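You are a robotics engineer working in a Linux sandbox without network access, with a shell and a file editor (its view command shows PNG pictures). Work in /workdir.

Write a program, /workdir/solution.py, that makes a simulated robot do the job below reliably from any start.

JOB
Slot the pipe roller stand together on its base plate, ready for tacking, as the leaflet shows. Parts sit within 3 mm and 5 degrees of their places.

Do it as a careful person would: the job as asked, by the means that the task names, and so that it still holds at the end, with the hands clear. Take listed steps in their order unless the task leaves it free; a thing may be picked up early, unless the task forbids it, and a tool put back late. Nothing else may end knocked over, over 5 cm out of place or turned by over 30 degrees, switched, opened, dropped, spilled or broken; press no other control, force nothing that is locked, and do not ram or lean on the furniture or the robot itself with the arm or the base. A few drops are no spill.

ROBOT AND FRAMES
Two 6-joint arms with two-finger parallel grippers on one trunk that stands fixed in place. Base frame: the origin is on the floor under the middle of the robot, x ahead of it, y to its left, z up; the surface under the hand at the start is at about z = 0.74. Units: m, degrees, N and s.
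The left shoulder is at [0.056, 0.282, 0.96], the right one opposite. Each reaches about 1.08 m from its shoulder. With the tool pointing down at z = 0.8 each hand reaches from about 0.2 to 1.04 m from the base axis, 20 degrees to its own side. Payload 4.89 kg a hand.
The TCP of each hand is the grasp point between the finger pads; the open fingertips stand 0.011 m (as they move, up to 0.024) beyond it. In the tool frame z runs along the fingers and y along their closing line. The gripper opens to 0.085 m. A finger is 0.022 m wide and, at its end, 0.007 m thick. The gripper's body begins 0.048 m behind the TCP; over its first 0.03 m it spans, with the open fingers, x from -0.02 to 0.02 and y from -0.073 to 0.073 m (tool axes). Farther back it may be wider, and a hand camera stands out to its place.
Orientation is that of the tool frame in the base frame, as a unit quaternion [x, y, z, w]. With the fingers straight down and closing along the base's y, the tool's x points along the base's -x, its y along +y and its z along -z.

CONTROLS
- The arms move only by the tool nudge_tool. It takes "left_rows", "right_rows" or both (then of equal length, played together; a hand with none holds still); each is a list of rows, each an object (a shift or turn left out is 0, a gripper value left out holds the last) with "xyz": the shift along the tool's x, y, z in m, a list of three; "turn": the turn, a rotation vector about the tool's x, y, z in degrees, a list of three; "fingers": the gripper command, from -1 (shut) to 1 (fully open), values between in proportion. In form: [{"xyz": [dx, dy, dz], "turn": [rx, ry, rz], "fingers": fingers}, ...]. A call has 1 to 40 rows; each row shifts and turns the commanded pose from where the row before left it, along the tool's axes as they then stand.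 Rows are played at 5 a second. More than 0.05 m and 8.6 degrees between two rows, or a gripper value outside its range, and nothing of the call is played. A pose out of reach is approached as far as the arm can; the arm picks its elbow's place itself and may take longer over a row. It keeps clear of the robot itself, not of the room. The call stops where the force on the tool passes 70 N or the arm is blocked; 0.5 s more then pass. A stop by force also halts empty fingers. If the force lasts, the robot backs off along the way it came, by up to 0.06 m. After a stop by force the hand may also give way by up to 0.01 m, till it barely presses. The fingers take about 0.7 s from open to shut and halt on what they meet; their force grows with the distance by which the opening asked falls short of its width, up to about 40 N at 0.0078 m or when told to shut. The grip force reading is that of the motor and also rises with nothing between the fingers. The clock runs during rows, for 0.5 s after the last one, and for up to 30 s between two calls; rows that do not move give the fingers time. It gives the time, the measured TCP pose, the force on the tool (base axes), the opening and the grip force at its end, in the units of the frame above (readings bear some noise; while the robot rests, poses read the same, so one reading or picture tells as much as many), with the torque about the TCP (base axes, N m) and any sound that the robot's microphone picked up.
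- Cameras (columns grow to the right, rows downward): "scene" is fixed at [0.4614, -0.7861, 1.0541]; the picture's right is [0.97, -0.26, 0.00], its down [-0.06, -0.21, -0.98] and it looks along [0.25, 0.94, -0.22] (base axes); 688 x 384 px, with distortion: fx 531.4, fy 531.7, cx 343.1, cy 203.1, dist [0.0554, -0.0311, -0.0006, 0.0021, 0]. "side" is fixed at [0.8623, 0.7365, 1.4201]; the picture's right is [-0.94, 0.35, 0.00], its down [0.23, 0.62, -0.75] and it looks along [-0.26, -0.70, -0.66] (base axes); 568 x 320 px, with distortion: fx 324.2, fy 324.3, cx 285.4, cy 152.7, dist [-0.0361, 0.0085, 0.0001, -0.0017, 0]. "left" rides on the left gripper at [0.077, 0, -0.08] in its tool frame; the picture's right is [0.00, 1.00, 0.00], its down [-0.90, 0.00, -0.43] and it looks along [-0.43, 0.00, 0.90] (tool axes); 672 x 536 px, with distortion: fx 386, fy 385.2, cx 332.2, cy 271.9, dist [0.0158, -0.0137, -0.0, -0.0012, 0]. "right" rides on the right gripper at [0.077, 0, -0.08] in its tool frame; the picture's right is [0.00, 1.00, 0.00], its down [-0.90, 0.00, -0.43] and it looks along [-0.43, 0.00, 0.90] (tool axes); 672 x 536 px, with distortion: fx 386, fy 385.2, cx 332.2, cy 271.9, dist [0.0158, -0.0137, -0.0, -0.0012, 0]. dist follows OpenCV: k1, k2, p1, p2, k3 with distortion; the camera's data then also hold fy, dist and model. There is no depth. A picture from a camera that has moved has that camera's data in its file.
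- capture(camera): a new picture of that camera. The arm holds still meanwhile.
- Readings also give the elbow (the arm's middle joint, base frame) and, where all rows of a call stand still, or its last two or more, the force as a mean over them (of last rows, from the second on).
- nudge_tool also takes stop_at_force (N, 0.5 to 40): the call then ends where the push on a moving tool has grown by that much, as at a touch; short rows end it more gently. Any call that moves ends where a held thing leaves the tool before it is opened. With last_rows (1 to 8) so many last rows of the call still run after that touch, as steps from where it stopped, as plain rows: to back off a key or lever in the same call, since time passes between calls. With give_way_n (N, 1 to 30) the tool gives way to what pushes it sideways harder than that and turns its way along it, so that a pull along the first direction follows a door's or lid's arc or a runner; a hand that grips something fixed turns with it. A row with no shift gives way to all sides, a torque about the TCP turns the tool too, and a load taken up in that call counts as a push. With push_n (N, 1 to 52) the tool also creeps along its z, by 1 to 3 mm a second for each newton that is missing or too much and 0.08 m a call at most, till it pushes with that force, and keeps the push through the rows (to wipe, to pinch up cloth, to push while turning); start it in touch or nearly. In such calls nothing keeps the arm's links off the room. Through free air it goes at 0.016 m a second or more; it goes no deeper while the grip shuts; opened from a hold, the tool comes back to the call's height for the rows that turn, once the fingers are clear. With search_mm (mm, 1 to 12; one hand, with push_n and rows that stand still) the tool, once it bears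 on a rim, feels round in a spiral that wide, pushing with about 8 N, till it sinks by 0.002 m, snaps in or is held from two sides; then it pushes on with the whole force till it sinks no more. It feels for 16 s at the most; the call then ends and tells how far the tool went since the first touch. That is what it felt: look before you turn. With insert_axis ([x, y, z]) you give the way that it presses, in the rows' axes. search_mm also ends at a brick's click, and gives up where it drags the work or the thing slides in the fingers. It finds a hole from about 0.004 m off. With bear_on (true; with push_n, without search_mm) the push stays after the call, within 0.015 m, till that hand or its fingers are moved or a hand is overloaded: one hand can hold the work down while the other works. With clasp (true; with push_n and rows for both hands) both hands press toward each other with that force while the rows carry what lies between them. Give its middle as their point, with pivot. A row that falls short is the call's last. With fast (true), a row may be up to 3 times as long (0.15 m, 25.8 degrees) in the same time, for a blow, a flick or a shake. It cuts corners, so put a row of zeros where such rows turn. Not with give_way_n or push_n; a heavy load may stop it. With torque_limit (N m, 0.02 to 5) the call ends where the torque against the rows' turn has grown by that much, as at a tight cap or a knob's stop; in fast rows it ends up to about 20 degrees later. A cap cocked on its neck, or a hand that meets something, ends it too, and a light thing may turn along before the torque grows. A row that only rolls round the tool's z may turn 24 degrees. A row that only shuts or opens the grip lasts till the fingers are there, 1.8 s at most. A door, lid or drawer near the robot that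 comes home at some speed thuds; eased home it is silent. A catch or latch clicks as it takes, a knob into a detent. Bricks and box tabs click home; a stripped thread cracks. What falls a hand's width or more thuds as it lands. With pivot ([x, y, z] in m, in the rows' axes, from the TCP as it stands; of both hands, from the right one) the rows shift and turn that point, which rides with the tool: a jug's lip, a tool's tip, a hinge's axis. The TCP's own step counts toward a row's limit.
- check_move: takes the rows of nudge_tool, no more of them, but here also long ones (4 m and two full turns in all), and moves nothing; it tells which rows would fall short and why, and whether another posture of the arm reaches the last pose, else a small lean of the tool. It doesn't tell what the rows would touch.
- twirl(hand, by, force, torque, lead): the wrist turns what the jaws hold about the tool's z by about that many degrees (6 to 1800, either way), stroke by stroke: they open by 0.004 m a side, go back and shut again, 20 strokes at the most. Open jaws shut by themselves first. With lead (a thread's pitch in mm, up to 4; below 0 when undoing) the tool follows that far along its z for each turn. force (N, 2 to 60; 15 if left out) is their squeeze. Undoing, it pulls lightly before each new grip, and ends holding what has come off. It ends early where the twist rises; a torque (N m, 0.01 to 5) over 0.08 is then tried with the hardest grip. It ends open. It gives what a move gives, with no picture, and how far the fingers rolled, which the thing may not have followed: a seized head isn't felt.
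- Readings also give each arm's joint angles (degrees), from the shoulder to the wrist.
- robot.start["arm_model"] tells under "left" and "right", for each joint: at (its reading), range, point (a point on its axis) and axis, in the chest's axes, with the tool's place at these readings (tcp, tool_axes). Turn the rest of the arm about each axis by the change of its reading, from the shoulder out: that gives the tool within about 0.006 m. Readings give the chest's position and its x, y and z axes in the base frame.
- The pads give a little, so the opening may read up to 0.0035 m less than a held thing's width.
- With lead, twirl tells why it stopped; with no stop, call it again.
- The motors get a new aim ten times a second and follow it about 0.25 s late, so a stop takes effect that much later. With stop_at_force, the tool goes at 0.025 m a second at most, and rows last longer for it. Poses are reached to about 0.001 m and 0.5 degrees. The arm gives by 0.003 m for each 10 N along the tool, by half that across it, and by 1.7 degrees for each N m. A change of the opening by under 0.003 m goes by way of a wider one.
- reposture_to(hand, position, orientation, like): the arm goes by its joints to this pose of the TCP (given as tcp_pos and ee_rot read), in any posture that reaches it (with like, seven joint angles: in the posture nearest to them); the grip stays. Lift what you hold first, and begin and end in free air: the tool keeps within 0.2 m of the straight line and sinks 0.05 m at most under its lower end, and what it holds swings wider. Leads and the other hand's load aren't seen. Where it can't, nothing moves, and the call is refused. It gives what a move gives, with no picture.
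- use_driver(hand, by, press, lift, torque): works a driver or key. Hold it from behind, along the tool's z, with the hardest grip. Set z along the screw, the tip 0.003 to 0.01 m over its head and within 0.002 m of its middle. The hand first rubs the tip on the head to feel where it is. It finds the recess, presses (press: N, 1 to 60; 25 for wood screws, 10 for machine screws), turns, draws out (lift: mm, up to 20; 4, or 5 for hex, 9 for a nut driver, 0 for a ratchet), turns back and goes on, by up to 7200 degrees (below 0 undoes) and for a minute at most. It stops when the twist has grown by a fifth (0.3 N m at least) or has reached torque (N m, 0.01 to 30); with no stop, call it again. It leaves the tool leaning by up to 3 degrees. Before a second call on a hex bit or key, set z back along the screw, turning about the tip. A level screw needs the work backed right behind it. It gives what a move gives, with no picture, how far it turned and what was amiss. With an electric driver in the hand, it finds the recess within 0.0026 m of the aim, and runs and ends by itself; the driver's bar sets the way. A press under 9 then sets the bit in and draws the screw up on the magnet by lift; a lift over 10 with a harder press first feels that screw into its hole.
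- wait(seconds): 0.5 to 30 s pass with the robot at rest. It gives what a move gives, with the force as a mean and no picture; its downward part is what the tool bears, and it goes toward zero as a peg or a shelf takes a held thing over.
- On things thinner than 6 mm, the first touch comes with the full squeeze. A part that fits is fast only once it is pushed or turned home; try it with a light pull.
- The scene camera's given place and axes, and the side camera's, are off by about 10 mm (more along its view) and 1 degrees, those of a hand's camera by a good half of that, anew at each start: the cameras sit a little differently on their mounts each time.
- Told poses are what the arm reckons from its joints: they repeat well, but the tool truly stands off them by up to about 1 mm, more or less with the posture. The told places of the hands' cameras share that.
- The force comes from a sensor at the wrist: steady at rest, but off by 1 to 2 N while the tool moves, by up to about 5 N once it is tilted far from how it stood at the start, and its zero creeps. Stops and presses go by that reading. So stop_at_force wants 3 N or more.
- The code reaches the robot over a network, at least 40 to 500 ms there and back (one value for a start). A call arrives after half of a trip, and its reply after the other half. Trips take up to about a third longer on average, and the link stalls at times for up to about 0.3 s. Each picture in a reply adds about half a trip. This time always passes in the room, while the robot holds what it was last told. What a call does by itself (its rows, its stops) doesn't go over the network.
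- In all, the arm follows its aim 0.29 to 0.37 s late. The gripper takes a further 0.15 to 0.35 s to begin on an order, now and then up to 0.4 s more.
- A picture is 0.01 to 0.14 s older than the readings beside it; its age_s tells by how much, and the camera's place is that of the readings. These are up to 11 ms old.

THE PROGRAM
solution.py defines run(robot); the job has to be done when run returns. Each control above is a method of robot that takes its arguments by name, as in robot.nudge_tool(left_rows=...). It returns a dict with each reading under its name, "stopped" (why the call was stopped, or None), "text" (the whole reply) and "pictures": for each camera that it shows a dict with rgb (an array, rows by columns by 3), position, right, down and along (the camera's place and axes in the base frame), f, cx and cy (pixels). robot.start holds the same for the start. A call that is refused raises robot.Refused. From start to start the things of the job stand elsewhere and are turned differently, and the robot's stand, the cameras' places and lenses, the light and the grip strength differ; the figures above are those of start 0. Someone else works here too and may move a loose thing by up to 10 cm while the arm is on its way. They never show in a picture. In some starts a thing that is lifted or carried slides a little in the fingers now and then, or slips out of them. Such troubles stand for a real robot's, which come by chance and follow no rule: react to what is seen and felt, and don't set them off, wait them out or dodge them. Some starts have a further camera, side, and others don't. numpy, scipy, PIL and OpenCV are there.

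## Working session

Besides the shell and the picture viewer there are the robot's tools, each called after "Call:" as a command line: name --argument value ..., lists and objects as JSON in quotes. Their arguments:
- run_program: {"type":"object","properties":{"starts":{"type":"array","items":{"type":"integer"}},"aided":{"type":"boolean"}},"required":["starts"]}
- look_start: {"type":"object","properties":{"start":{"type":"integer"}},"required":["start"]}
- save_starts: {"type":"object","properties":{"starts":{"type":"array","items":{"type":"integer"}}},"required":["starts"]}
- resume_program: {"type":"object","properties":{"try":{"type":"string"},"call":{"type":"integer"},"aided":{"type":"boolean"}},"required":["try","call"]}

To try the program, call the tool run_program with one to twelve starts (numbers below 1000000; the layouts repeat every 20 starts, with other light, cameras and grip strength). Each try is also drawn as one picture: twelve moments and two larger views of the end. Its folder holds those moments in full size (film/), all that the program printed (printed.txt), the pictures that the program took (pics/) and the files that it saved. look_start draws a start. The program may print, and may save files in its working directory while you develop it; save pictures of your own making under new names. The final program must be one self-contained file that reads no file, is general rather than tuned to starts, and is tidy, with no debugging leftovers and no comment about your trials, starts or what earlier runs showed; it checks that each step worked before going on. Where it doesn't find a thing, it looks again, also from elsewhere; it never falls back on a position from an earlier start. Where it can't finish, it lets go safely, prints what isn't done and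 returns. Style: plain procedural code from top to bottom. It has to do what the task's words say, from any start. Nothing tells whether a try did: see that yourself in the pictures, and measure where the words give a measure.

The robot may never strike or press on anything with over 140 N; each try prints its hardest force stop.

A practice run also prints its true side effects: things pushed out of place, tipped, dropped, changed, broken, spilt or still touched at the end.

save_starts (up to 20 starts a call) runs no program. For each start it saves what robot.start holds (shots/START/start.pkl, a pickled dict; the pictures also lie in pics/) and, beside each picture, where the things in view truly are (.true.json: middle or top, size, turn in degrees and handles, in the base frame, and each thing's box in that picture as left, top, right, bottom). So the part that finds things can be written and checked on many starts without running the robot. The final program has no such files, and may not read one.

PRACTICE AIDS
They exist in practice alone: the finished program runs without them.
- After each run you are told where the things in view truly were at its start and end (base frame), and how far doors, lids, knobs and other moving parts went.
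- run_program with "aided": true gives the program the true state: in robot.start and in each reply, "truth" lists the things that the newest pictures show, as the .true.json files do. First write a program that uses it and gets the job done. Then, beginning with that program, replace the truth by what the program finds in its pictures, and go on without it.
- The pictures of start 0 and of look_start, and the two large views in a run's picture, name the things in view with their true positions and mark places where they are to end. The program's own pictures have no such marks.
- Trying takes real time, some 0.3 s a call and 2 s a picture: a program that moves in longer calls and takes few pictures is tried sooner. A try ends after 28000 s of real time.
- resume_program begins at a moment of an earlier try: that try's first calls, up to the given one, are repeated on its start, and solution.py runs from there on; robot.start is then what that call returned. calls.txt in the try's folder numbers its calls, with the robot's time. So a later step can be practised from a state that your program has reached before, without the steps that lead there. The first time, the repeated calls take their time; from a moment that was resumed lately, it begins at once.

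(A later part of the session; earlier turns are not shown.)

```bash
cd /workdir/runs; awk '$1>2068 && $1<2095' 014_start309/log.txt | sed -E 's/ +/ /g' | cut -c1-200 | tail -12; awk '$1>2267 && $1<2293' 014_start309/log.txt | sed -E 's/ +/ /g' | cut -c1-200 | tail -10; grep -h -A7 "next_step handover cheek" 013_start20*/log.txt | sed -E 's/ +/ /g' | cut -c1-200 | head -50
```

```text
2069.2 inspect_fallen cheek v265 spot [799.76 129.2 ] ==> True (array([786.23, 114.51, 742.78, 38.91, 104.57, 103.29]), np.float64(90.80866963071152)) best 0.72 truth [([0.807, 0.137, 0.742], -41.0, 9
2069.2 next_step handover cheek at [786.23 114.51 742.78] lean 91 -> [-144.23 -51.28] lean 45 left cost 14.0 tool lean 1/45 grip [ -48. 14. 31. -0. 127. -127.] w75 [0.3s]
2069.2 #756 left {} p [803.5 108.3 967.5] F [1.4, 0.1, 0.4] w 0.0853 
2079.9 locate v268 cheek d=[-0.25 -0.77 -0.1 -0.42 0.03 0.02] share 0.80 [0.1s]
2082.9 #761 left {'stop_at_force': 7} p [842.4 106.4 756. ] F [1.2, -0.5, 1.4] w 0.0853 
2086.2 #762 left {} p [842.4 106.4 755.9] F [1.6, -0.1, 0.6] w 0.0747 
2088.7 grasp ==> True [0.2s]
2092.0 pick ==> True [0.2s]
2092.0 #764 left {} p [842.6 106.4 897. ] F [1.7, -0.4, -0.2] w 0.0273 stopped in row 7 (left hand): the held thing left the tool
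2094.1 hand_over ==> handover [0.0s]
2094.1 advance ==> False [0.5s]
2267.3 next_step handover cheek at [812.88 83.34 749.92] lean 93 -> [-144.47 -51.29] lean 45 left cost 8.4 tool lean 3/45 grip [ 48. 13. 31. -0. 127. -127.] w75 [0.3s]
2267.3 #824 left {} p [831.8 74.8 966.8] F [1.4, -0.2, 0.5] w 0.0849 
2278.2 locate v295 cheek d=[-0.49 -0.77 0.06 2.26 0.13 -1.48] share 0.78 [0.1s]
2281.1 #829 left {'stop_at_force': 7} p [800.8 138.9 758.3] F [1.6, 0.3, 0.6] w 0.0849 
2284.4 #830 left {} p [801.1 139.2 758.2] F [0.8, 0.2, 0.0] w 0.0747 
2286.9 grasp ==> True [0.2s]
2290.2 pick ==> True [0.3s]
2290.2 #832 left {} p [800.7 139.4 903.1] F [1.5, 0.5, 1.0] w 0.0264 stopped in row 7 (left hand): the held thing left the tool
2292.4 hand_over ==> handover [0.0s]
2292.4 advance ==> False [0.6s]
 321.3 next_step handover cheek at [771.58 280.84 768.47] lean 90 -> [-150.54 -83.27] lean 45 left cost 7.6 tool lean 0/45 grip [ -48. 8. 31. -0. 127. -127.] w75 [0.2s]
 321.3 #122 left {} p [786.4 261.5 966.1] F [-0.2, 0.1, 0.2] w 0.0849 
 329.8 locate v43 cheek d=[ 0.3 -0.1 -0.02 -0.17 0. 0.19] share 0.86 [0.1s]
 332.6 #127 left {'stop_at_force': 7} p [784.3 225. 777.1] F [-0.2, -0.5, 0.9] w 0.0849 
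 335.7 #128 left {} p [784.3 225. 777.2] F [0.0, -0.3, 0.8] w 0.0753 
 337.9 grasp ==> True [0.2s]
 341.0 pick ==> True [0.2s]
 348.3 locate v44 cheek d=[ 0.73 -2.82 -0.23 0.33 0.11 -2.67] share 0.88 [0.3s]
--
 362.0 next_step handover cheek at [803.05 298.13 781.99] lean 90 -> [ 22.77 -250.15] lean 45 left cost 6.3 tool lean 19/45 grip [ 48. 8. 31. -0. 127. -127.] w75 [0.3s]
 362.0 #152 left {} p [782.8 280.3 961.6] F [0.0, 0.2, 0.0] w 0.0847 
 374.6 locate v55 cheek d=[ 0.32 -0.22 -0.18 -0.27 0.09 0.09] share 0.81 [0.2s]
 376.9 #157 left {'stop_at_force': 7} p [772.7 250.5 774. ] F [0.0, -0.2, 0.7] w 0.0847 
 379.8 #158 left {} p [772.7 250.4 774. ] F [0.3, -0.1, 0.8] w 0.0747 
 381.9 grasp ==> True [0.3s]
 384.9 pick ==> True [0.3s]
 392.7 locate v56 cheek d=[ 0.19 -1.06 -0.17 -0.45 0.09 1.41] share 0.81 [0.3s]
--
 325.4 next_step handover cheek at [636.13 143.31 757.31] lean 84 -> [-57.99 -55.94] lean 45 right cost 10.2 tool lean 8/45 grip [-48. 13. 31. 90. -0. -0.] w75 [0.4s]
 325.4 #122 right {} p [ 450.5 -500.4 1020.3] F [0.0, 0.9, -0.6] w 0.0852 
 341.5 locate v43 cheek d=[-0.13 0.15 -0.91 -0.26 0.13 -0.38] share 0.84 [0.1s]
 344.3 #128 right {'stop_at_force': 7} p [655. 193.6 778.4] F [-0.3, 1.2, -0.2] w 0.0852 
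 347.3 #129 right {} p [655. 193.6 778.5] F [-0.8, 1.0, -0.5] w 0.0748 
 349.7 grasp ==> True [0.2s]
 352.9 pick ==> True [0.2s]
 359.2 locate v44 cheek d=[-0.92 -0.09 0.16 0.13 -0.13 0.03] share 0.85 [0.5s]
```

```bash
cd /workdir; ls; ls dev; wc -l dev/p*.py; cat dev/build.sh; cat dev/p1_shapes.py dev/p2_see.py
```

```text
__pycache__
dev
dev_v1
dev_v2
dev_v3
layouts.txt
pics
runs
shots
solution.py
start0
base.py
build.sh
cases.py
geo.py
hook_drop.py
hook_log.py
hook_truth.py
lib.py
mont.py
p1_shapes.py
p2_see.py
p3_arm.py
p4_find.py
p5_plan.py
p6_job.py
t1.py
t2.py
t3.py
t4.py
t_base.py
t_cal.py
t_cal2.py
t_cand.py
t_dim.py
t_dim2.py
t_fall.py
t_flat.py
t_handle.py
t_hold.py
t_nut.py
t_plan.py
t_slide.py
  171 dev/p1_shapes.py
  187 dev/p2_see.py
  240 dev/p3_arm.py
  441 dev/p4_find.py
  194 dev/p5_plan.py
  224 dev/p6_job.py
 1457 total
#!/bin/bash
cd /workdir/dev
case $1 in
 aided) cat p[0-9]_*.py hook_truth.py hook_log.py > ../solution.py;;
 drop) cat p[0-9]_*.py hook_log.py hook_drop.py > ../solution.py;;
 log) cat p[0-9]_*.py hook_log.py > ../solution.py;;
 final) cat p[0-9]_*.py > ../solution.py;;
esac
python -m py_compile ../solution.py && wc -l ../solution.py
"""Slots the pipe roller stand together: nuts, cheeks, webs, rollers, handles."""
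from itertools import product

import cv2
import numpy as np
from scipy.fft import fftn, ifftn
from scipy.optimize import least_squares, linear_sum_assignment
from scipy.spatial.transform import Rotation

MM = 0.001


# ---------------------------------------------------------------- poses

def pose(x=0.0, y=0.0, z=0.0, yaw=0.0, pitch=0.0, roll=0.0):
    """A 4 x 4 pose from metres and degrees."""
    T = np.eye(4)
    T[:3, :3] = Rotation.from_euler("ZYX", [yaw, pitch, roll], degrees=True).as_matrix()
    T[:3, 3] = x, y, z
    return T


def from_vector(v):
    """The pose (or stack of poses) of a shift and a rotation vector."""
    v = np.asarray(v, float)
    T = np.zeros(v.shape[:-1] + (4, 4))
    T[..., :3, :3] = Rotation.from_rotvec(v[..., 3:]).as_matrix()
    T[..., :3, 3] = v[..., :3]
    T[..., 3, 3] = 1
    return T


def to_vector(T):
    return np.r_[T[:3, 3], Rotation.from_matrix(T[:3, :3]).as_rotvec()]


def spread(x, y, z, rx, ry, rz):
    """Uncertainties of a pose, from millimetres and degrees."""
    return np.r_[np.array([x, y, z]) * MM, np.radians([rx, ry, rz])]


def inv(T):
    return np.linalg.inv(T)


def apply(T, points):
    return np.asarray(points) @ T[:3, :3].T + T[:3, 3]


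def unit(v):
    return v / np.maximum(np.linalg.norm(v, axis=-1, keepdims=True), 1e-12)


def yaw_of(T):
    return np.degrees(np.arctan2(T[1, 0], T[0, 0]))


def lean_of(T):
    return np.degrees(np.arccos(np.clip(T[2, 2], -1, 1)))


def raised(T, height):
    return pose(z=height) @ T


def gap(A, B):
    """Distance (m) and angle (degrees) between two poses."""
    v = to_vector(inv(A) @ B)
    return np.linalg.norm(v[:3]), np.degrees(np.linalg.norm(v[3:]))


# ---------------------------------------------------------------- the parts' shapes (drawn in mm)

def box(x, y, length, width):
    return np.array([[-1, -1], [1, -1], [1, 1], [-1, 1]]) * [length / 2, width / 2] + [x, y]


def ring(x, y, diameter, corners=16, turn=0.0):
    a = np.radians(turn) + np.arange(corners) * 2 * np.pi / corners
    return np.c_[np.cos(a), np.sin(a)] * diameter / 2 + [x, y]


def mirrored(half):
    half = np.array(half, float)
    return np.vstack([half, half[::-1] * [-1, 1]])


def prism(outline, low, high, holes=(), frame=np.eye(4), step=2.5):
    """An outline extruded along the frame's z: a raster to block sight lines, and its edges."""
    corner = outline.min(0)
    raster = np.zeros(np.ceil((outline.max(0) - corner) * 4).astype(int)[::-1] + 1, np.uint8)
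    solid = {"frame": frame, "raster": raster,
             "low": np.r_[corner, low] * MM, "high": np.r_[outline.max(0), high] * MM}
    points, tangents, outward = [], [], []
    for k, loop in enumerate([outline] + [hole[::-1] for hole in holes]):
        cv2.fillPoly(raster, [np.round((loop - corner) * 4).astype(np.int32)], int(k == 0))
        if step is None:
            return solid
        sides = np.roll(loop, -1, 0) - loop
        for start, side, before in zip(loop, sides, np.roll(sides, 1, 0)):
            length = np.linalg.norm(side)
            count = max(1, round(length / step))
            tangent = np.r_[side / length, 0]
            normal = np.array([tangent[1], -tangent[0], 0])
            for level, face in ((low, -1), (high, 1)):
                for i in range(count):
                    points.append(np.r_[start + side * (i + 0.5) / count, level])
                    tangents.append(tangent)
                    outward.append(normal + [0, 0, face])
            if unit(before) @ tangent[:2] < 0.87:
                count = max(2, round((high - low) / step))
                for i in range(count):
                    points.append(np.r_[start, low + (high - low) * (i + 0.5) / count])
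                    tangents.append([0, 0, 1])
                    outward.append(normal + np.r_[unit(before)[::-1] * [1, -1], 0])
    return dict(solid, points=apply(frame, np.array(points) * MM),
                tangents=np.array(tangents) @ frame[:3, :3].T,
                outward=unit(np.array(outward)) @ frame[:3, :3].T)


def tube(path, diameter, step=2.5, glint=0):
    """A round bar along a path, or the glint that runs this high over a level one. Its outline depends on the eye."""
    path = np.array(path, float)
    points, tangents = [], []
    for a, b in zip(path[:-1], path[1:]):
        count = max(1, round(np.linalg.norm(b - a) / step))
        points += [a + (b - a) * (i + 0.5) / count for i in range(count)]
        tangents += [unit(b - a)] * count
    return {"axis": np.array(points) * MM, "tangents": np.array(tangents), "radius": diameter / 2 * MM,
            "glint": glint * MM}


UPRIGHT = pose(roll=90)
ENDWISE = pose(pitch=90)
NUT_HOLES = [(x, y) for x in (-122, 122) for y in (-59, 59)]
PLATE_HOLES = ([ring(x, y, 14.4) for x, y in NUT_HOLES]
               + [ring(x, y, 8.8, 12) for x in (-122, 122) for y in (-24, 24)]
               + [box(x, y, 24.7, 5.7) for x in (-48, 48) for y in (-28, 28)]
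               + [box(x, y, 5.7, 16.7) for x in (-80, 0, 80) for y in (-54, 54)])
CHEEK = mirrored([(36, 0), (36, -5.6), (37.4, -7), (58.6, -7), (60, -5.6), (60, 0), (95, 0), (95, 41),
                  (92, 44), (85.4, 44), (82.9, 41), (82.9, 21.7), (77.1, 21.7), (77.1, 41), (74.6, 44),
                  (64, 68), (57, 68), (54.5, 64), (54.5, 49), (41.5, 49), (41.5, 64), (39, 68),
                  (32.5, 68), (5.4, 44), (2.9, 41), (2.9, 21.7)])
WEB = mirrored([(23.1, 0), (25.1, 2.7), (25.1, 22.3), (30.9, 22.3), (30.9, 2.7), (32.9, 0), (46, 0),
                (46, -5.6), (47.4, -7), (60.6, -7), (62, -5.6), (62, 0), (68, 0), (68, 10), (36, 44)])
LOOP = mirrored([(24, 7)] + [(10 + 14 * np.cos(a), 41 + 14 * np.sin(a)) for a in np.linspace(0, np.pi / 2, 9)])

# Every part's origin is on the level where it seats, with z up and y the way that the fingers close on it.
SHAPES = {
    "plate": [prism(box(0, 0, 290, 160), -8, 0, PLATE_HOLES, step=4)],
    "nut": [prism(ring(0, 0, 21.94, 6), 0, 11, [ring(0, 0, 10, 24)], step=1.2),
            prism(ring(0, 0, 13.6, 24), -4, 0, [ring(0, 0, 10, 24)])],
    "cheek": [prism(CHEEK, -2.5, 2.5, frame=UPRIGHT, step=1.7)],
    "web": [prism(WEB, -2.5, 2.5, frame=UPRIGHT, step=1.7)],
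    "roller": [prism(ring(0, 0, 50, 48), -21.5, 21.5, frame=ENDWISE),
               prism(ring(0, 0, 47, 48), -23, 23, frame=ENDWISE),
               prism(ring(0, 0, 12, 24), -37.5, 37.5, frame=ENDWISE),
               tube([(-21.5, 0, 0), (21.5, 0, 0)], 50, 1.5),
               tube([(23, 0, 0), (37, 0, 0)], 12, 1), tube([(-37, 0, 0), (-23, 0, 0)], 12, 1)],
    "handle": [tube([(x, 0, z) for x, z in LOOP], 10, 1.5), tube([(x, 0, z) for x, z in LOOP], 2.8, 2, glint=2.9),
               prism(np.vstack([mirrored([(28, 0), (28, 46), (23, 55), (14, 59)]),
                                mirrored([(20, 0), (20, 44), (13, 51)])[::-1]]), -3.5, 3.5,
                     frame=UPRIGHT, step=None)]
              + [prism(ring(x, 0, 15, 24), 0, 2) for x in (-24, 24)]
              + [tube([(x, 0, -6.5), (x, 0, -0.5)], 8, 1) for x in (-24, 24)],
    "rack": [prism(box(0, 0, 170, 212), -10, 0, step=4)]
            + [prism(box(0, 42 * i + side, 160, 8), 0, 12, step=6) for i in range(-2, 3) for side in (-7, 7)],
    "board": [prism(box(0, 0, 220, 220), -12, 0, step=4)],
    "leaflet": [prism(box(0, 150, 420, 300), -depth, 0, frame=pose(z=6 * MM, roll=60), step=step)
                for depth, step in ((1, 6), (150, None))],
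}


# ---------------------------------------------------------------- fitting shapes to pictures

def project(view, points):
    """Pixels of points in the base frame."""
    c = (points - view["camera"][:3, 3]) @ view["camera"][:3, :3]
    depth = np.maximum(c[..., 2], 0.01)
    x, y = np.clip(c[..., 0] / depth, -1.5, 1.5), np.clip(c[..., 1] / depth, -1.5, 1.5)
    fx, fy, cx, cy, k1, k2, p1, p2, k3 = view["lens"]
    r = np.minimum(x * x + y * y, 1.6)
    s = 1 + r * (k1 + r * (k2 + r * k3))
    return np.stack([fx * (x * s + 2 * p1 * x * y + p2 * (r + 2 * x * x)) + cx,
                     fy * (y * s + p1 * (r + 2 * y * y) + 2 * p2 * x * y) + cy], -1)


def hidden(eye, points, things):
    """Which points lie behind one of the things, given as (kind, pose), as seen from the eye."""
    blocked = np.zeros(len(points), bool)
    for kind, T in things:
        for solid in SHAPES[kind]:
            if "raster" not in solid:
                continue
            back = inv(T @ solid["frame"])
            start = apply(back, points)
            ray = apply(back, eye) - start
            ray[np.abs(ray) < 1e-9] = 1e-9
            a, b = (solid["low"] - start) / ray, (solid["high"] - start) / ray
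            near = np.maximum(np.minimum(a, b).max(1), 0)
            far = np.minimum(np.maximum(a, b).min(1), 1)
            hit = np.flatnonzero((near < far) & ~blocked)
            t = near[hit, None] + (far - near)[hit, None] * np.linspace(0.02, 0.98, 24)
            cell = (start[hit, None, :2] + t[..., None] * ray[hit, None, :2] - solid["low"][:2]) * 4 / MM
            cell = np.round(cell).astype(int)
            blocked[hit] = solid["raster"][cell[..., 1], cell[..., 0]].any(1)
    return blocked


def edges_from(eye, kind, T, others=()):
    """Points and tangents, in the part's frame, of those of its edges that can be seen from the eye."""
    points, tangents, outward = [], [], []
    for solid in SHAPES[kind]:
        if "axis" in solid:
            shown = np.abs(solid["tangents"] @ T[2, :3]) < (0.5 if solid["glint"] else 2)
            axis, along = solid["axis"][shown] + solid["glint"] * T[2, :3], solid["tangents"][shown]
            toward = unit(apply(inv(T), eye) - axis)
            for side in (unit(np.cross(along, toward)), unit(np.cross(toward, along))):
                points.append(axis + solid["radius"] * side)
                tangents.append(along)
                outward.append(15 * toward if solid["glint"] else side)
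        elif "points" in solid:
            points.append(solid["points"])
            tangents.append(solid["tangents"])
            outward.append(solid["outward"])
    points, tangents, outward = np.vstack(points), np.vstack(tangents), np.vstack(outward)
    keep = ~hidden(eye, apply(T, points + 0.4 * MM * outward), [(kind, T)] + list(others))
    return points[keep], tangents[keep]


def visible_edges(view, kind, T, others=()):
    points, tangents = edges_from(view["camera"][:3, 3], kind, T, others)
    keep = in_view(view, apply(T, points)) if len(points) else []
    return points[keep], tangents[keep]


def lookup(image, pixels, outside=0):
    pixels = pixels.astype(np.float32)
    flat = pixels.reshape(len(pixels), -1, 2)
    values = cv2.remap(image, flat[..., 0], flat[..., 1], cv2.INTER_LINEAR, borderValue=outside)
    return values.reshape(pixels.shape[:-1] + image.shape[2:])


def in_view(view, points):
    return lookup(view["free"], project(view, points)) > 0.99


def picture_normals(view, points, tangents):
    pixels = project(view, points)
    along = unit(project(view, points + 0.2 * MM * tangents) - pixels)
    return pixels, along[:, ::-1] * [1, -1]


def edge_profiles(view, pixels, normals, reach):
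    """Edge strength along each normal, in half-pixel steps out to the reach."""
    offsets = np.arange(-2 * reach - 1, 2 * reach + 2) / 2
    along = normals[:, ::-1] * [1, -1]
    grid = (pixels[:, None, None] + offsets[None, :, None, None] * normals[:, None, None]
            + np.array([-1.2, 0, 1.2])[None, None, :, None] * along[:, None, None])
    values = lookup(view["image"], grid).mean(2)
    slope = np.linalg.norm(values[:, 2:] - values[:, :-2], axis=2)
    free = lookup(view["free"], grid[:, 1:-1, 1]) > 0.99
    return offsets[1:-1], slope * free / lookup(view["level"], pixels, 255)[:, None]


def nearest_edges(view, pixels, normals, width):
    """For each model point, the offset to the picture's likeliest edge and how clear that is."""
    offsets, strength = edge_profiles(view, pixels, normals, int(2.5 * width + 2))
    left, middle, right = strength[:, :-2], strength[:, 1:-1], strength[:, 2:]
    peak = (middle > left) & (middle >= right) & (left > 0) & (right > 0)
    clear = peak * middle ** 2 / (middle ** 2 + view["faint"] ** 2)
    rows = np.arange(len(pixels))
    best = (clear * middle ** 0.3 * np.exp(-0.5 * (offsets[1:-1] / width) ** 2)).argmax(1)
    left, middle, right = left[rows, best], middle[rows, best], right[rows, best]
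    fine = 0.25 * (right - left) / np.maximum(2 * middle - left - right, 1e-9)
    return offsets[1:-1][best] + np.clip(fine, -0.25, 0.25), clear[rows, best]


def refine(views, kind, T, doubt, others=(), widths=(4, 3, 2, 1.5, 1, 1), prior=None):
    """Fits a part's pose to its edges. doubt: how far it may lie from the prior, in its own axes.

    Returns the pose, the share of its edges that were found, and the fit's information matrix.
    """
    prior = T if prior is None else prior
    doubt = np.maximum(doubt, 1e-7)
    share, information = 0.0, np.zeros((6, 6))
    for k, width in enumerate(widths):
        if k % 2 == 0:
            edges = [visible_edges(view, kind, T, others) for view in views]
        rows, offsets, weights = [], [], []
        for view, (points, tangents) in zip(views, edges):
            if len(points) < 6:
                continue
            pixels, normals = picture_normals(view, apply(T, points), tangents @ T[:3, :3].T)
            offset, clear = nearest_edges(view, pixels, normals, width)
            moved = [project(view, apply(T @ from_vector(step), points)) for step in 1e-5 * np.eye(6)]
            rows.append(((np.array(moved) - pixels) * normals).sum(2).T / 1e-5)
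            offsets.append(offset)
            weights.append(clear)
        if not rows:
            break
        J, offset, clear = np.vstack(rows), np.concatenate(offsets), np.concatenate(weights)
        step = np.zeros(6)
        for _ in range(4):
            miss = offset - J @ step
            weight = clear / (1 + (miss / (0.7 * width)) ** 2) ** 2 / (1.5 * width) ** 2
            information = J.T @ (J * weight[:, None])
            step = np.linalg.solve(information + np.diag(doubt ** -2),
                                   J.T @ (weight * offset) - to_vector(inv(prior) @ T) / doubt ** 2)
        T = T @ from_vector(step)
        share = float(np.mean(clear * (np.abs(offset - J @ step) < 1.2)))
    return T, share, information


def edge_field(image, level, faint):
    """The direction of the picture's edges as doubled angles, of length 1 where an edge is clear."""
    gx, gy = cv2.Sobel(image, -1, 1, 0, scale=1 / 8), cv2.Sobel(image, -1, 0, 1, scale=1 / 8)
    xx, xy, yy = (gx * gx).sum(2), (gx * gy).sum(2), (gy * gy).sum(2)
    return np.dstack([xx - yy, 2 * xy]) / (xx + yy + (faint * level) ** 2)[..., None]


def shifts(x=(0,), y=(0,), z=(0,), rx=(0,), ry=(0,), rz=(0,)):
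    """All combinations of these shifts (mm) and turns (degrees), as poses."""
    return from_vector(np.stack(np.meshgrid(x, y, z, rx, ry, rz), -1).reshape(-1, 6) * spread(1, 1, 1, 1, 1, 1))


def match(view, points, tangents, poses, blur=0.8):
    """How well the picture's edges run along these model edges, for each pose of a stack."""
    field = cv2.GaussianBlur(view["field"] * view["free"][..., None], (0, 0), blur)
    ends = np.vstack([points, points + 0.2 * MM * tangents])
    scores = []
    for part in np.array_split(poses, len(poses) * len(ends) // 300000 + 1):
        pixels = project(view, ends @ part[:, :3, :3].transpose(0, 2, 1) + part[:, None, :3, 3])
        dx, dy = np.moveaxis(unit(pixels[:, len(points):] - pixels[:, :len(points)]), 2, 0)
        found = lookup(field, pixels[:, :len(points)])
        scores.append((found[..., 0] * (dy * dy - dx * dx) - found[..., 1] * 2 * dx * dy).mean(1))
    return np.concatenate(scores)


def best_of(fits):
    return max(fits, key=lambda fit: fit[1], default=(None, 0))


def locate(view, kind, T, steps, doubt, others=(), tries=3):
    """Fits a part that lies at T or some of the steps away from it. Returns its pose and the share of edges found."""
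    points, tangents = visible_edges(view, kind, T, others)
    if len(points) < 12:
        return T, 0.0
    sparse = slice(None, None, len(points) // 200 + 1)
    poses = T @ steps
    scores = match(view, points[sparse], tangents[sparse], poses)
    corners = project(view, points[::len(points) // 8] @ poses[:, :3, :3].transpose(0, 2, 1) + poses[:, None, :3, 3])
    fits = []
    for _ in range(tries):
        best = scores.argmax()
        fits.append(refine([view], kind, poses[best], doubt, others, (2.5, 2, 1.5, 1, 1, 1), T)[:2])
        scores[np.linalg.norm(corners - corners[best], axis=2).max(1) < 6] = -1
    return best_of(fits)
```

```bash
cd /workdir; cat dev/p3_arm.py
```

```text
# ---------------------------------------------------------------- the arms

HANDS = ("left", "right")
DOWN = pose(pitch=180)
FULL_OPENING = 0.085
cell = {}


def of_kind(kind):
    return [thing for thing in cell["things"] if thing["kind"] == kind]


def scenery(*left_out):
    """The kinds and poses of all known things but these."""
    return [(thing["kind"], thing["pose"]) for thing in cell["things"]
            if not any(thing is other for other in left_out)]


def tip_depth(opening):
    """How far the fingertips stand beyond the TCP at this opening."""
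    return np.sqrt(0.057 ** 2 - (opening / 2 - 0.006) ** 2) - 0.0328


def hand_blocks(opening):
    """The gripper as blocks in the tool frame, each as its least and greatest x, y and z."""
    half, tip = opening / 2 / MM, tip_depth(opening) / MM
    knuckle = 63 + 0.28 * half
    finger = [((-11, half, tip - 38), (11, half + 7, tip)),
              ((-8, half + 7, tip - 40), (8, half + 13.5, tip - 6)),
              ((-16, half + 1, tip - 50), (16, half + 33, tip - 40)),
              ((-20, 0.6 * half + 3, tip - 65), (20, (half + 36 + knuckle) / 2, tip - 50))]
    blocks = finger + [((a[0], -b[1], a[2]), (b[0], -a[1], b[2])) for a, b in finger]
    blocks += [((-20, -knuckle, -100), (20, knuckle, tip - 65)), ((-55, -20, -122), (-20, 20, -83)),
               ((-40, -40, -200), (40, 40, -100)), ((60, -20, -118), (100, 20, -80))]
    return np.array(blocks) * MM


def hand_points(opening):
    """Points over the outside of the gripper, in the tool frame."""
    points = []
    for k, (low, high) in enumerate(hand_blocks(opening)):
        spacing = 4.5 * MM if k in (0, 1, 4, 5) else 10 * MM
        axes = [np.linspace(a, b, int((b - a) / spacing) + 2) for a, b in zip(low, high)]
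        grid = np.stack(np.meshgrid(*axes), -1).reshape(-1, 3)
        points.append(grid[((grid == low) | (grid == high)).any(1)])
    return np.vstack(points)


def solve_arm(hand, targets):
    """Joint angles (degrees) for a stack of tool poses, and how much room each leaves to the arm's limits."""
    model = cell["robot"].start["arm_model"][hand]
    joints = [j for j, axis in enumerate(model["axis"]) if any(axis)]
    rest, limits = np.radians(model["at"])[joints], np.radians(model["range"])[joints]
    axes, points = unit(np.array(model["axis"])[joints]), np.array(model["point"])[joints]
    chest, home = np.eye(4), np.eye(4)
    chest[:3, :3] = np.transpose(cell["robot"].start["chest axes"])
    chest[:3, 3] = cell["robot"].start["chest position"]
    home[:3, :3], home[:3, 3] = np.transpose(model["tool_axes"]), model["tcp"]
    targets = inv(chest) @ np.reshape(targets, (-1, 4, 4))
    q = np.tile(rest, (len(targets), 1))
    turn = np.linalg.inv(home[:3, :3]) @ targets[:, :3, :3]
    q[:, -1] += np.arctan2(turn[:, 1, 0], turn[:, 0, 0]) * (axes[-1] @ home[:3, 2])
    for _ in range(24):
        T = np.tile(np.eye(4), (len(q), 1, 1))
        lines = []
        for j in range(len(joints)):
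            lines.append((T[:, :3, :3] @ axes[j], T[:, :3, :3] @ points[j] + T[:, :3, 3]))
            screw = from_vector(np.c_[np.zeros((len(q), 3)), (q[:, j, None] - rest[j]) * axes[j]])
            screw[:, :3, 3] = points[j] - screw[:, :3, :3] @ points[j]
            T = T @ screw
        T = T @ home
        twist = Rotation.from_matrix(targets[:, :3, :3] @ T[:, :3, :3].transpose(0, 2, 1)).as_rotvec()
        error = np.c_[targets[:, :3, 3] - T[:, :3, 3], twist]
        J = np.stack([np.c_[np.cross(axis, T[:, :3, 3] - point), axis] for axis, point in lines], 1)
        step = np.linalg.solve(J @ J.transpose(0, 2, 1) + 1e-4 * np.eye(6), J @ error[..., None])[..., 0]
        q += step / np.maximum(1, np.abs(step).max(1, keepdims=True) / 0.4)
        q[:, :-1] = np.clip(q[:, :-1], limits[:-1, 0] + 0.03, limits[:-1, 1])
    q[:, -1] = (q[:, -1] + np.pi) % (2 * np.pi) - np.pi
    room = np.degrees(np.minimum(q - limits[:, 0], limits[:, 1] - q))
    room[:, -1] = 5 * room[:, -1] + 10
    return np.degrees(q), np.where(np.linalg.norm(error, axis=1) < 1e-3, room.min(1), -1)


def within_reach(hand, T, room=22):
    """The pose, drawn in toward the shoulder as far as the arm needs and until in front of the leaflet."""
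    inward = unit(np.r_[np.array(cell["robot"].start["arm_model"][hand]["point"][0][:2]) - T[:2, 3], 0])
    choices = np.array([pose(*(inward * shift)) @ T for shift in np.arange(0, 0.4, 0.01)])
    good = solve_arm(hand, choices)[1] >= room
    for leaflet in of_kind("leaflet"):
        good &= apply(inv(leaflet["pose"]), choices[:, :3, 3])[:, 1] < -0.03
    return choices[good.argmax()]


def tool(hand):
    T = np.eye(4)
    T[:3, :3] = Rotation.from_quat(cell["reading"][hand + "_ee_rot"]).as_matrix()
    T[:3, 3] = cell["reading"][hand + "_tcp_pos"]
    return T


def opening_of(hand):
    return cell["reading"][hand + "_gripper_width"]


def play(hand, rows, aim, **options):
    """Plays rows that end at the aim and keeps track of the commanded pose. Tells why they stopped, if so."""
    for first in range(0, len(rows), 40):
        try:
            cell["reading"] = cell["robot"].nudge_tool(**{hand + "_rows": rows[first:first + 40]}, **options)
        except cell["robot"].Refused as refusal:
            cell["reading"] = dict(cell["reading"], stopped=f"refused: {refusal}")
        if cell["reading"]["stopped"]:
            break
    distance, angle = gap(aim, tool(hand))
    astray = cell["reading"]["stopped"] or distance > 1.5 * MM or angle > 0.8
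    cell["aim"][hand] = aim @ from_vector(to_vector(inv(aim) @ tool(hand)) * (1 if astray else 0.25))
    return cell["reading"]["stopped"]


def swing_and_yaw(T):
    """Splits a tool's orientation into its lean from straight down and its turn about the vertical."""
    axis = np.cross([0, 0, -1], T[:3, 2])
    swing = unit(axis) * np.arccos(np.clip(-T[2, 2], -1, 1))
    return swing, yaw_of(from_vector(np.r_[0, 0, 0, -swing]) @ T @ DOWN)


def move(hand, target, step=0.035, **options):
    """Moves the tool in a straight line, easing in and out, and rolls the way that the wrist allows."""
    start = cell["aim"][hand]
    (swing0, yaw0), (swing1, yaw1) = swing_and_yaw(start), swing_and_yaw(target)
    turn = (yaw1 - yaw0 + 180) % 360 - 180
    if abs(turn) > 20 or gap(start, target)[0] > 0.1:
        angles = solve_arm(hand, target)[0][0]
        now = cell["reading"][hand + "_joint angles"]
        wrist = (angles[-1] - now[-1] - angles[0] + now[0]) * (1 if hand == "left" else -1)
        turn += 360 * round((wrist - turn) / 360)
    shift = target[:3, 3] - start[:3, 3]
    count = max(np.linalg.norm(shift) / step, (abs(turn) + np.degrees(np.linalg.norm(swing1 - swing0))) / 8)
    pace = np.ones(int(count) + 1)
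    if not options:
        pace = np.r_[0.3, 0.7, pace[1:], 0.6, 0.3, 0.1, 0] if count > 0.5 else np.r_[1, 0]
    rows, before = [], start
    for s in np.cumsum(pace) / pace.sum():
        T = from_vector(np.r_[start[:3, 3] + s * shift, swing0 + s * (swing1 - swing0)])
        T = T @ pose(yaw=yaw0 + s * turn) @ DOWN
        row = to_vector(inv(before) @ T)
        rows.append({"xyz": row[:3].tolist(), "turn": np.degrees(row[3:]).tolist()})
        before = T
    return play(hand, rows, target, **options)


def set_fingers(hand, opening):
    rows = [{"fingers": float(np.clip(2 * opening / FULL_OPENING - 1, -1, 1))}]
    play(hand, rows, cell["aim"][hand])
    return opening_of(hand)


def at_height(T, z):
    return raised(T, z - T[2, 3])


def other_hand(hand):
    return HANDS[hand == "left"]


def travel(hand, target):
    """Sends the other hand out of the way, then crosses to the target. Tells why it stopped, if so."""
    if not cell["parked"][other_hand(hand)]:
        park(other_hand(hand))
    cell["parked"][hand] = False
    return cross(hand, target)


def cross(hand, target):
    """Goes up until clear of the parts, across, and down to the target."""
    start, safe = cell["aim"][hand], cell["table"] + 0.17
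    distance, angle = gap(at_height(start, 0), at_height(target, 0))
    way = [within_reach(hand, at_height(T, safe), 12) for T in (start, target)
           if T[2, 3] < safe - 0.01 and (distance > 0.015 or angle > 10)]
    for T in way + [target]:
        if move(hand, T):
            return cell["reading"]["stopped"]


def park(hand):
    """Takes a hand out of the other's way."""
    cross(hand, pose(0.45, 0.5 if hand == "left" else -0.5, cell["table"] + 0.28) @ DOWN)
    cell["parked"][hand] = True


# ---------------------------------------------------------------- the hand cameras

def camera_of(picture):
    T = np.eye(4)
    T[:3, :3] = Rotation.from_matrix(np.c_[picture["right"], picture["down"], picture["along"]]).as_matrix()
    T[:3, 3] = picture["position"]
    return T


def make_view(hand, picture, T, opening):
    """A hand camera's picture with its tool pose, ready for fitting."""
    image = cv2.GaussianBlur(picture["rgb"].astype(np.float32), (0, 0), 0.7)
    view = {"hand": hand, "tool": T, "opening": opening, "image": image, "faint": 0.06,
            "lens": [picture["f"], picture.get("fy", picture["f"]), picture["cx"], picture["cy"],
                     *picture.get("dist", np.zeros(5))],
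            "level": cv2.GaussianBlur(image.mean(2), (0, 0), 5) + 12}
    view["field"] = edge_field(image, view["level"], view["faint"])
    place_camera(view)
    return view


def place_camera(view):
    """Sets a view's camera from the best known mount, and masks the fingers out."""
    hand = view["hand"]
    view["camera"] = view["tool"] @ cell["mount"][hand]
    margin = (0.7 if cell["calibrated"][hand] else 9) * MM
    free = np.zeros(view["level"].shape, np.uint8)
    free[3:-3, 3:-3] = 1
    for low, high in hand_blocks(view["opening"])[:9]:
        low = np.maximum(low - margin, [-1, -1, -0.075])
        corners = np.stack(np.meshgrid(*zip(low, high + margin)), -1).reshape(-1, 3)
        pixels = project(view, apply(view["tool"], corners))
        cv2.fillConvexPoly(free, cv2.convexHull(pixels.round().astype(np.int32)), 0)
    view["free"] = free.astype(np.float32)


def look(hand):
    picture = cell["robot"].capture(camera=hand)["pictures"][hand]
    return make_view(hand, picture, tool(hand), opening_of(hand))


def begin(robot):
    cell.clear()
    cell.update(robot=robot, reading=robot.start, table=0.74, things=[])
    cell["aim"] = {hand: tool(hand) for hand in HANDS}
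    cell["mount"] = {hand: inv(tool(hand)) @ camera_of(robot.start["pictures"][hand]) for hand in HANDS}
    cell["calibrated"] = dict.fromkeys(HANDS, False)
    cell["parked"] = dict.fromkeys(HANDS, False)
```

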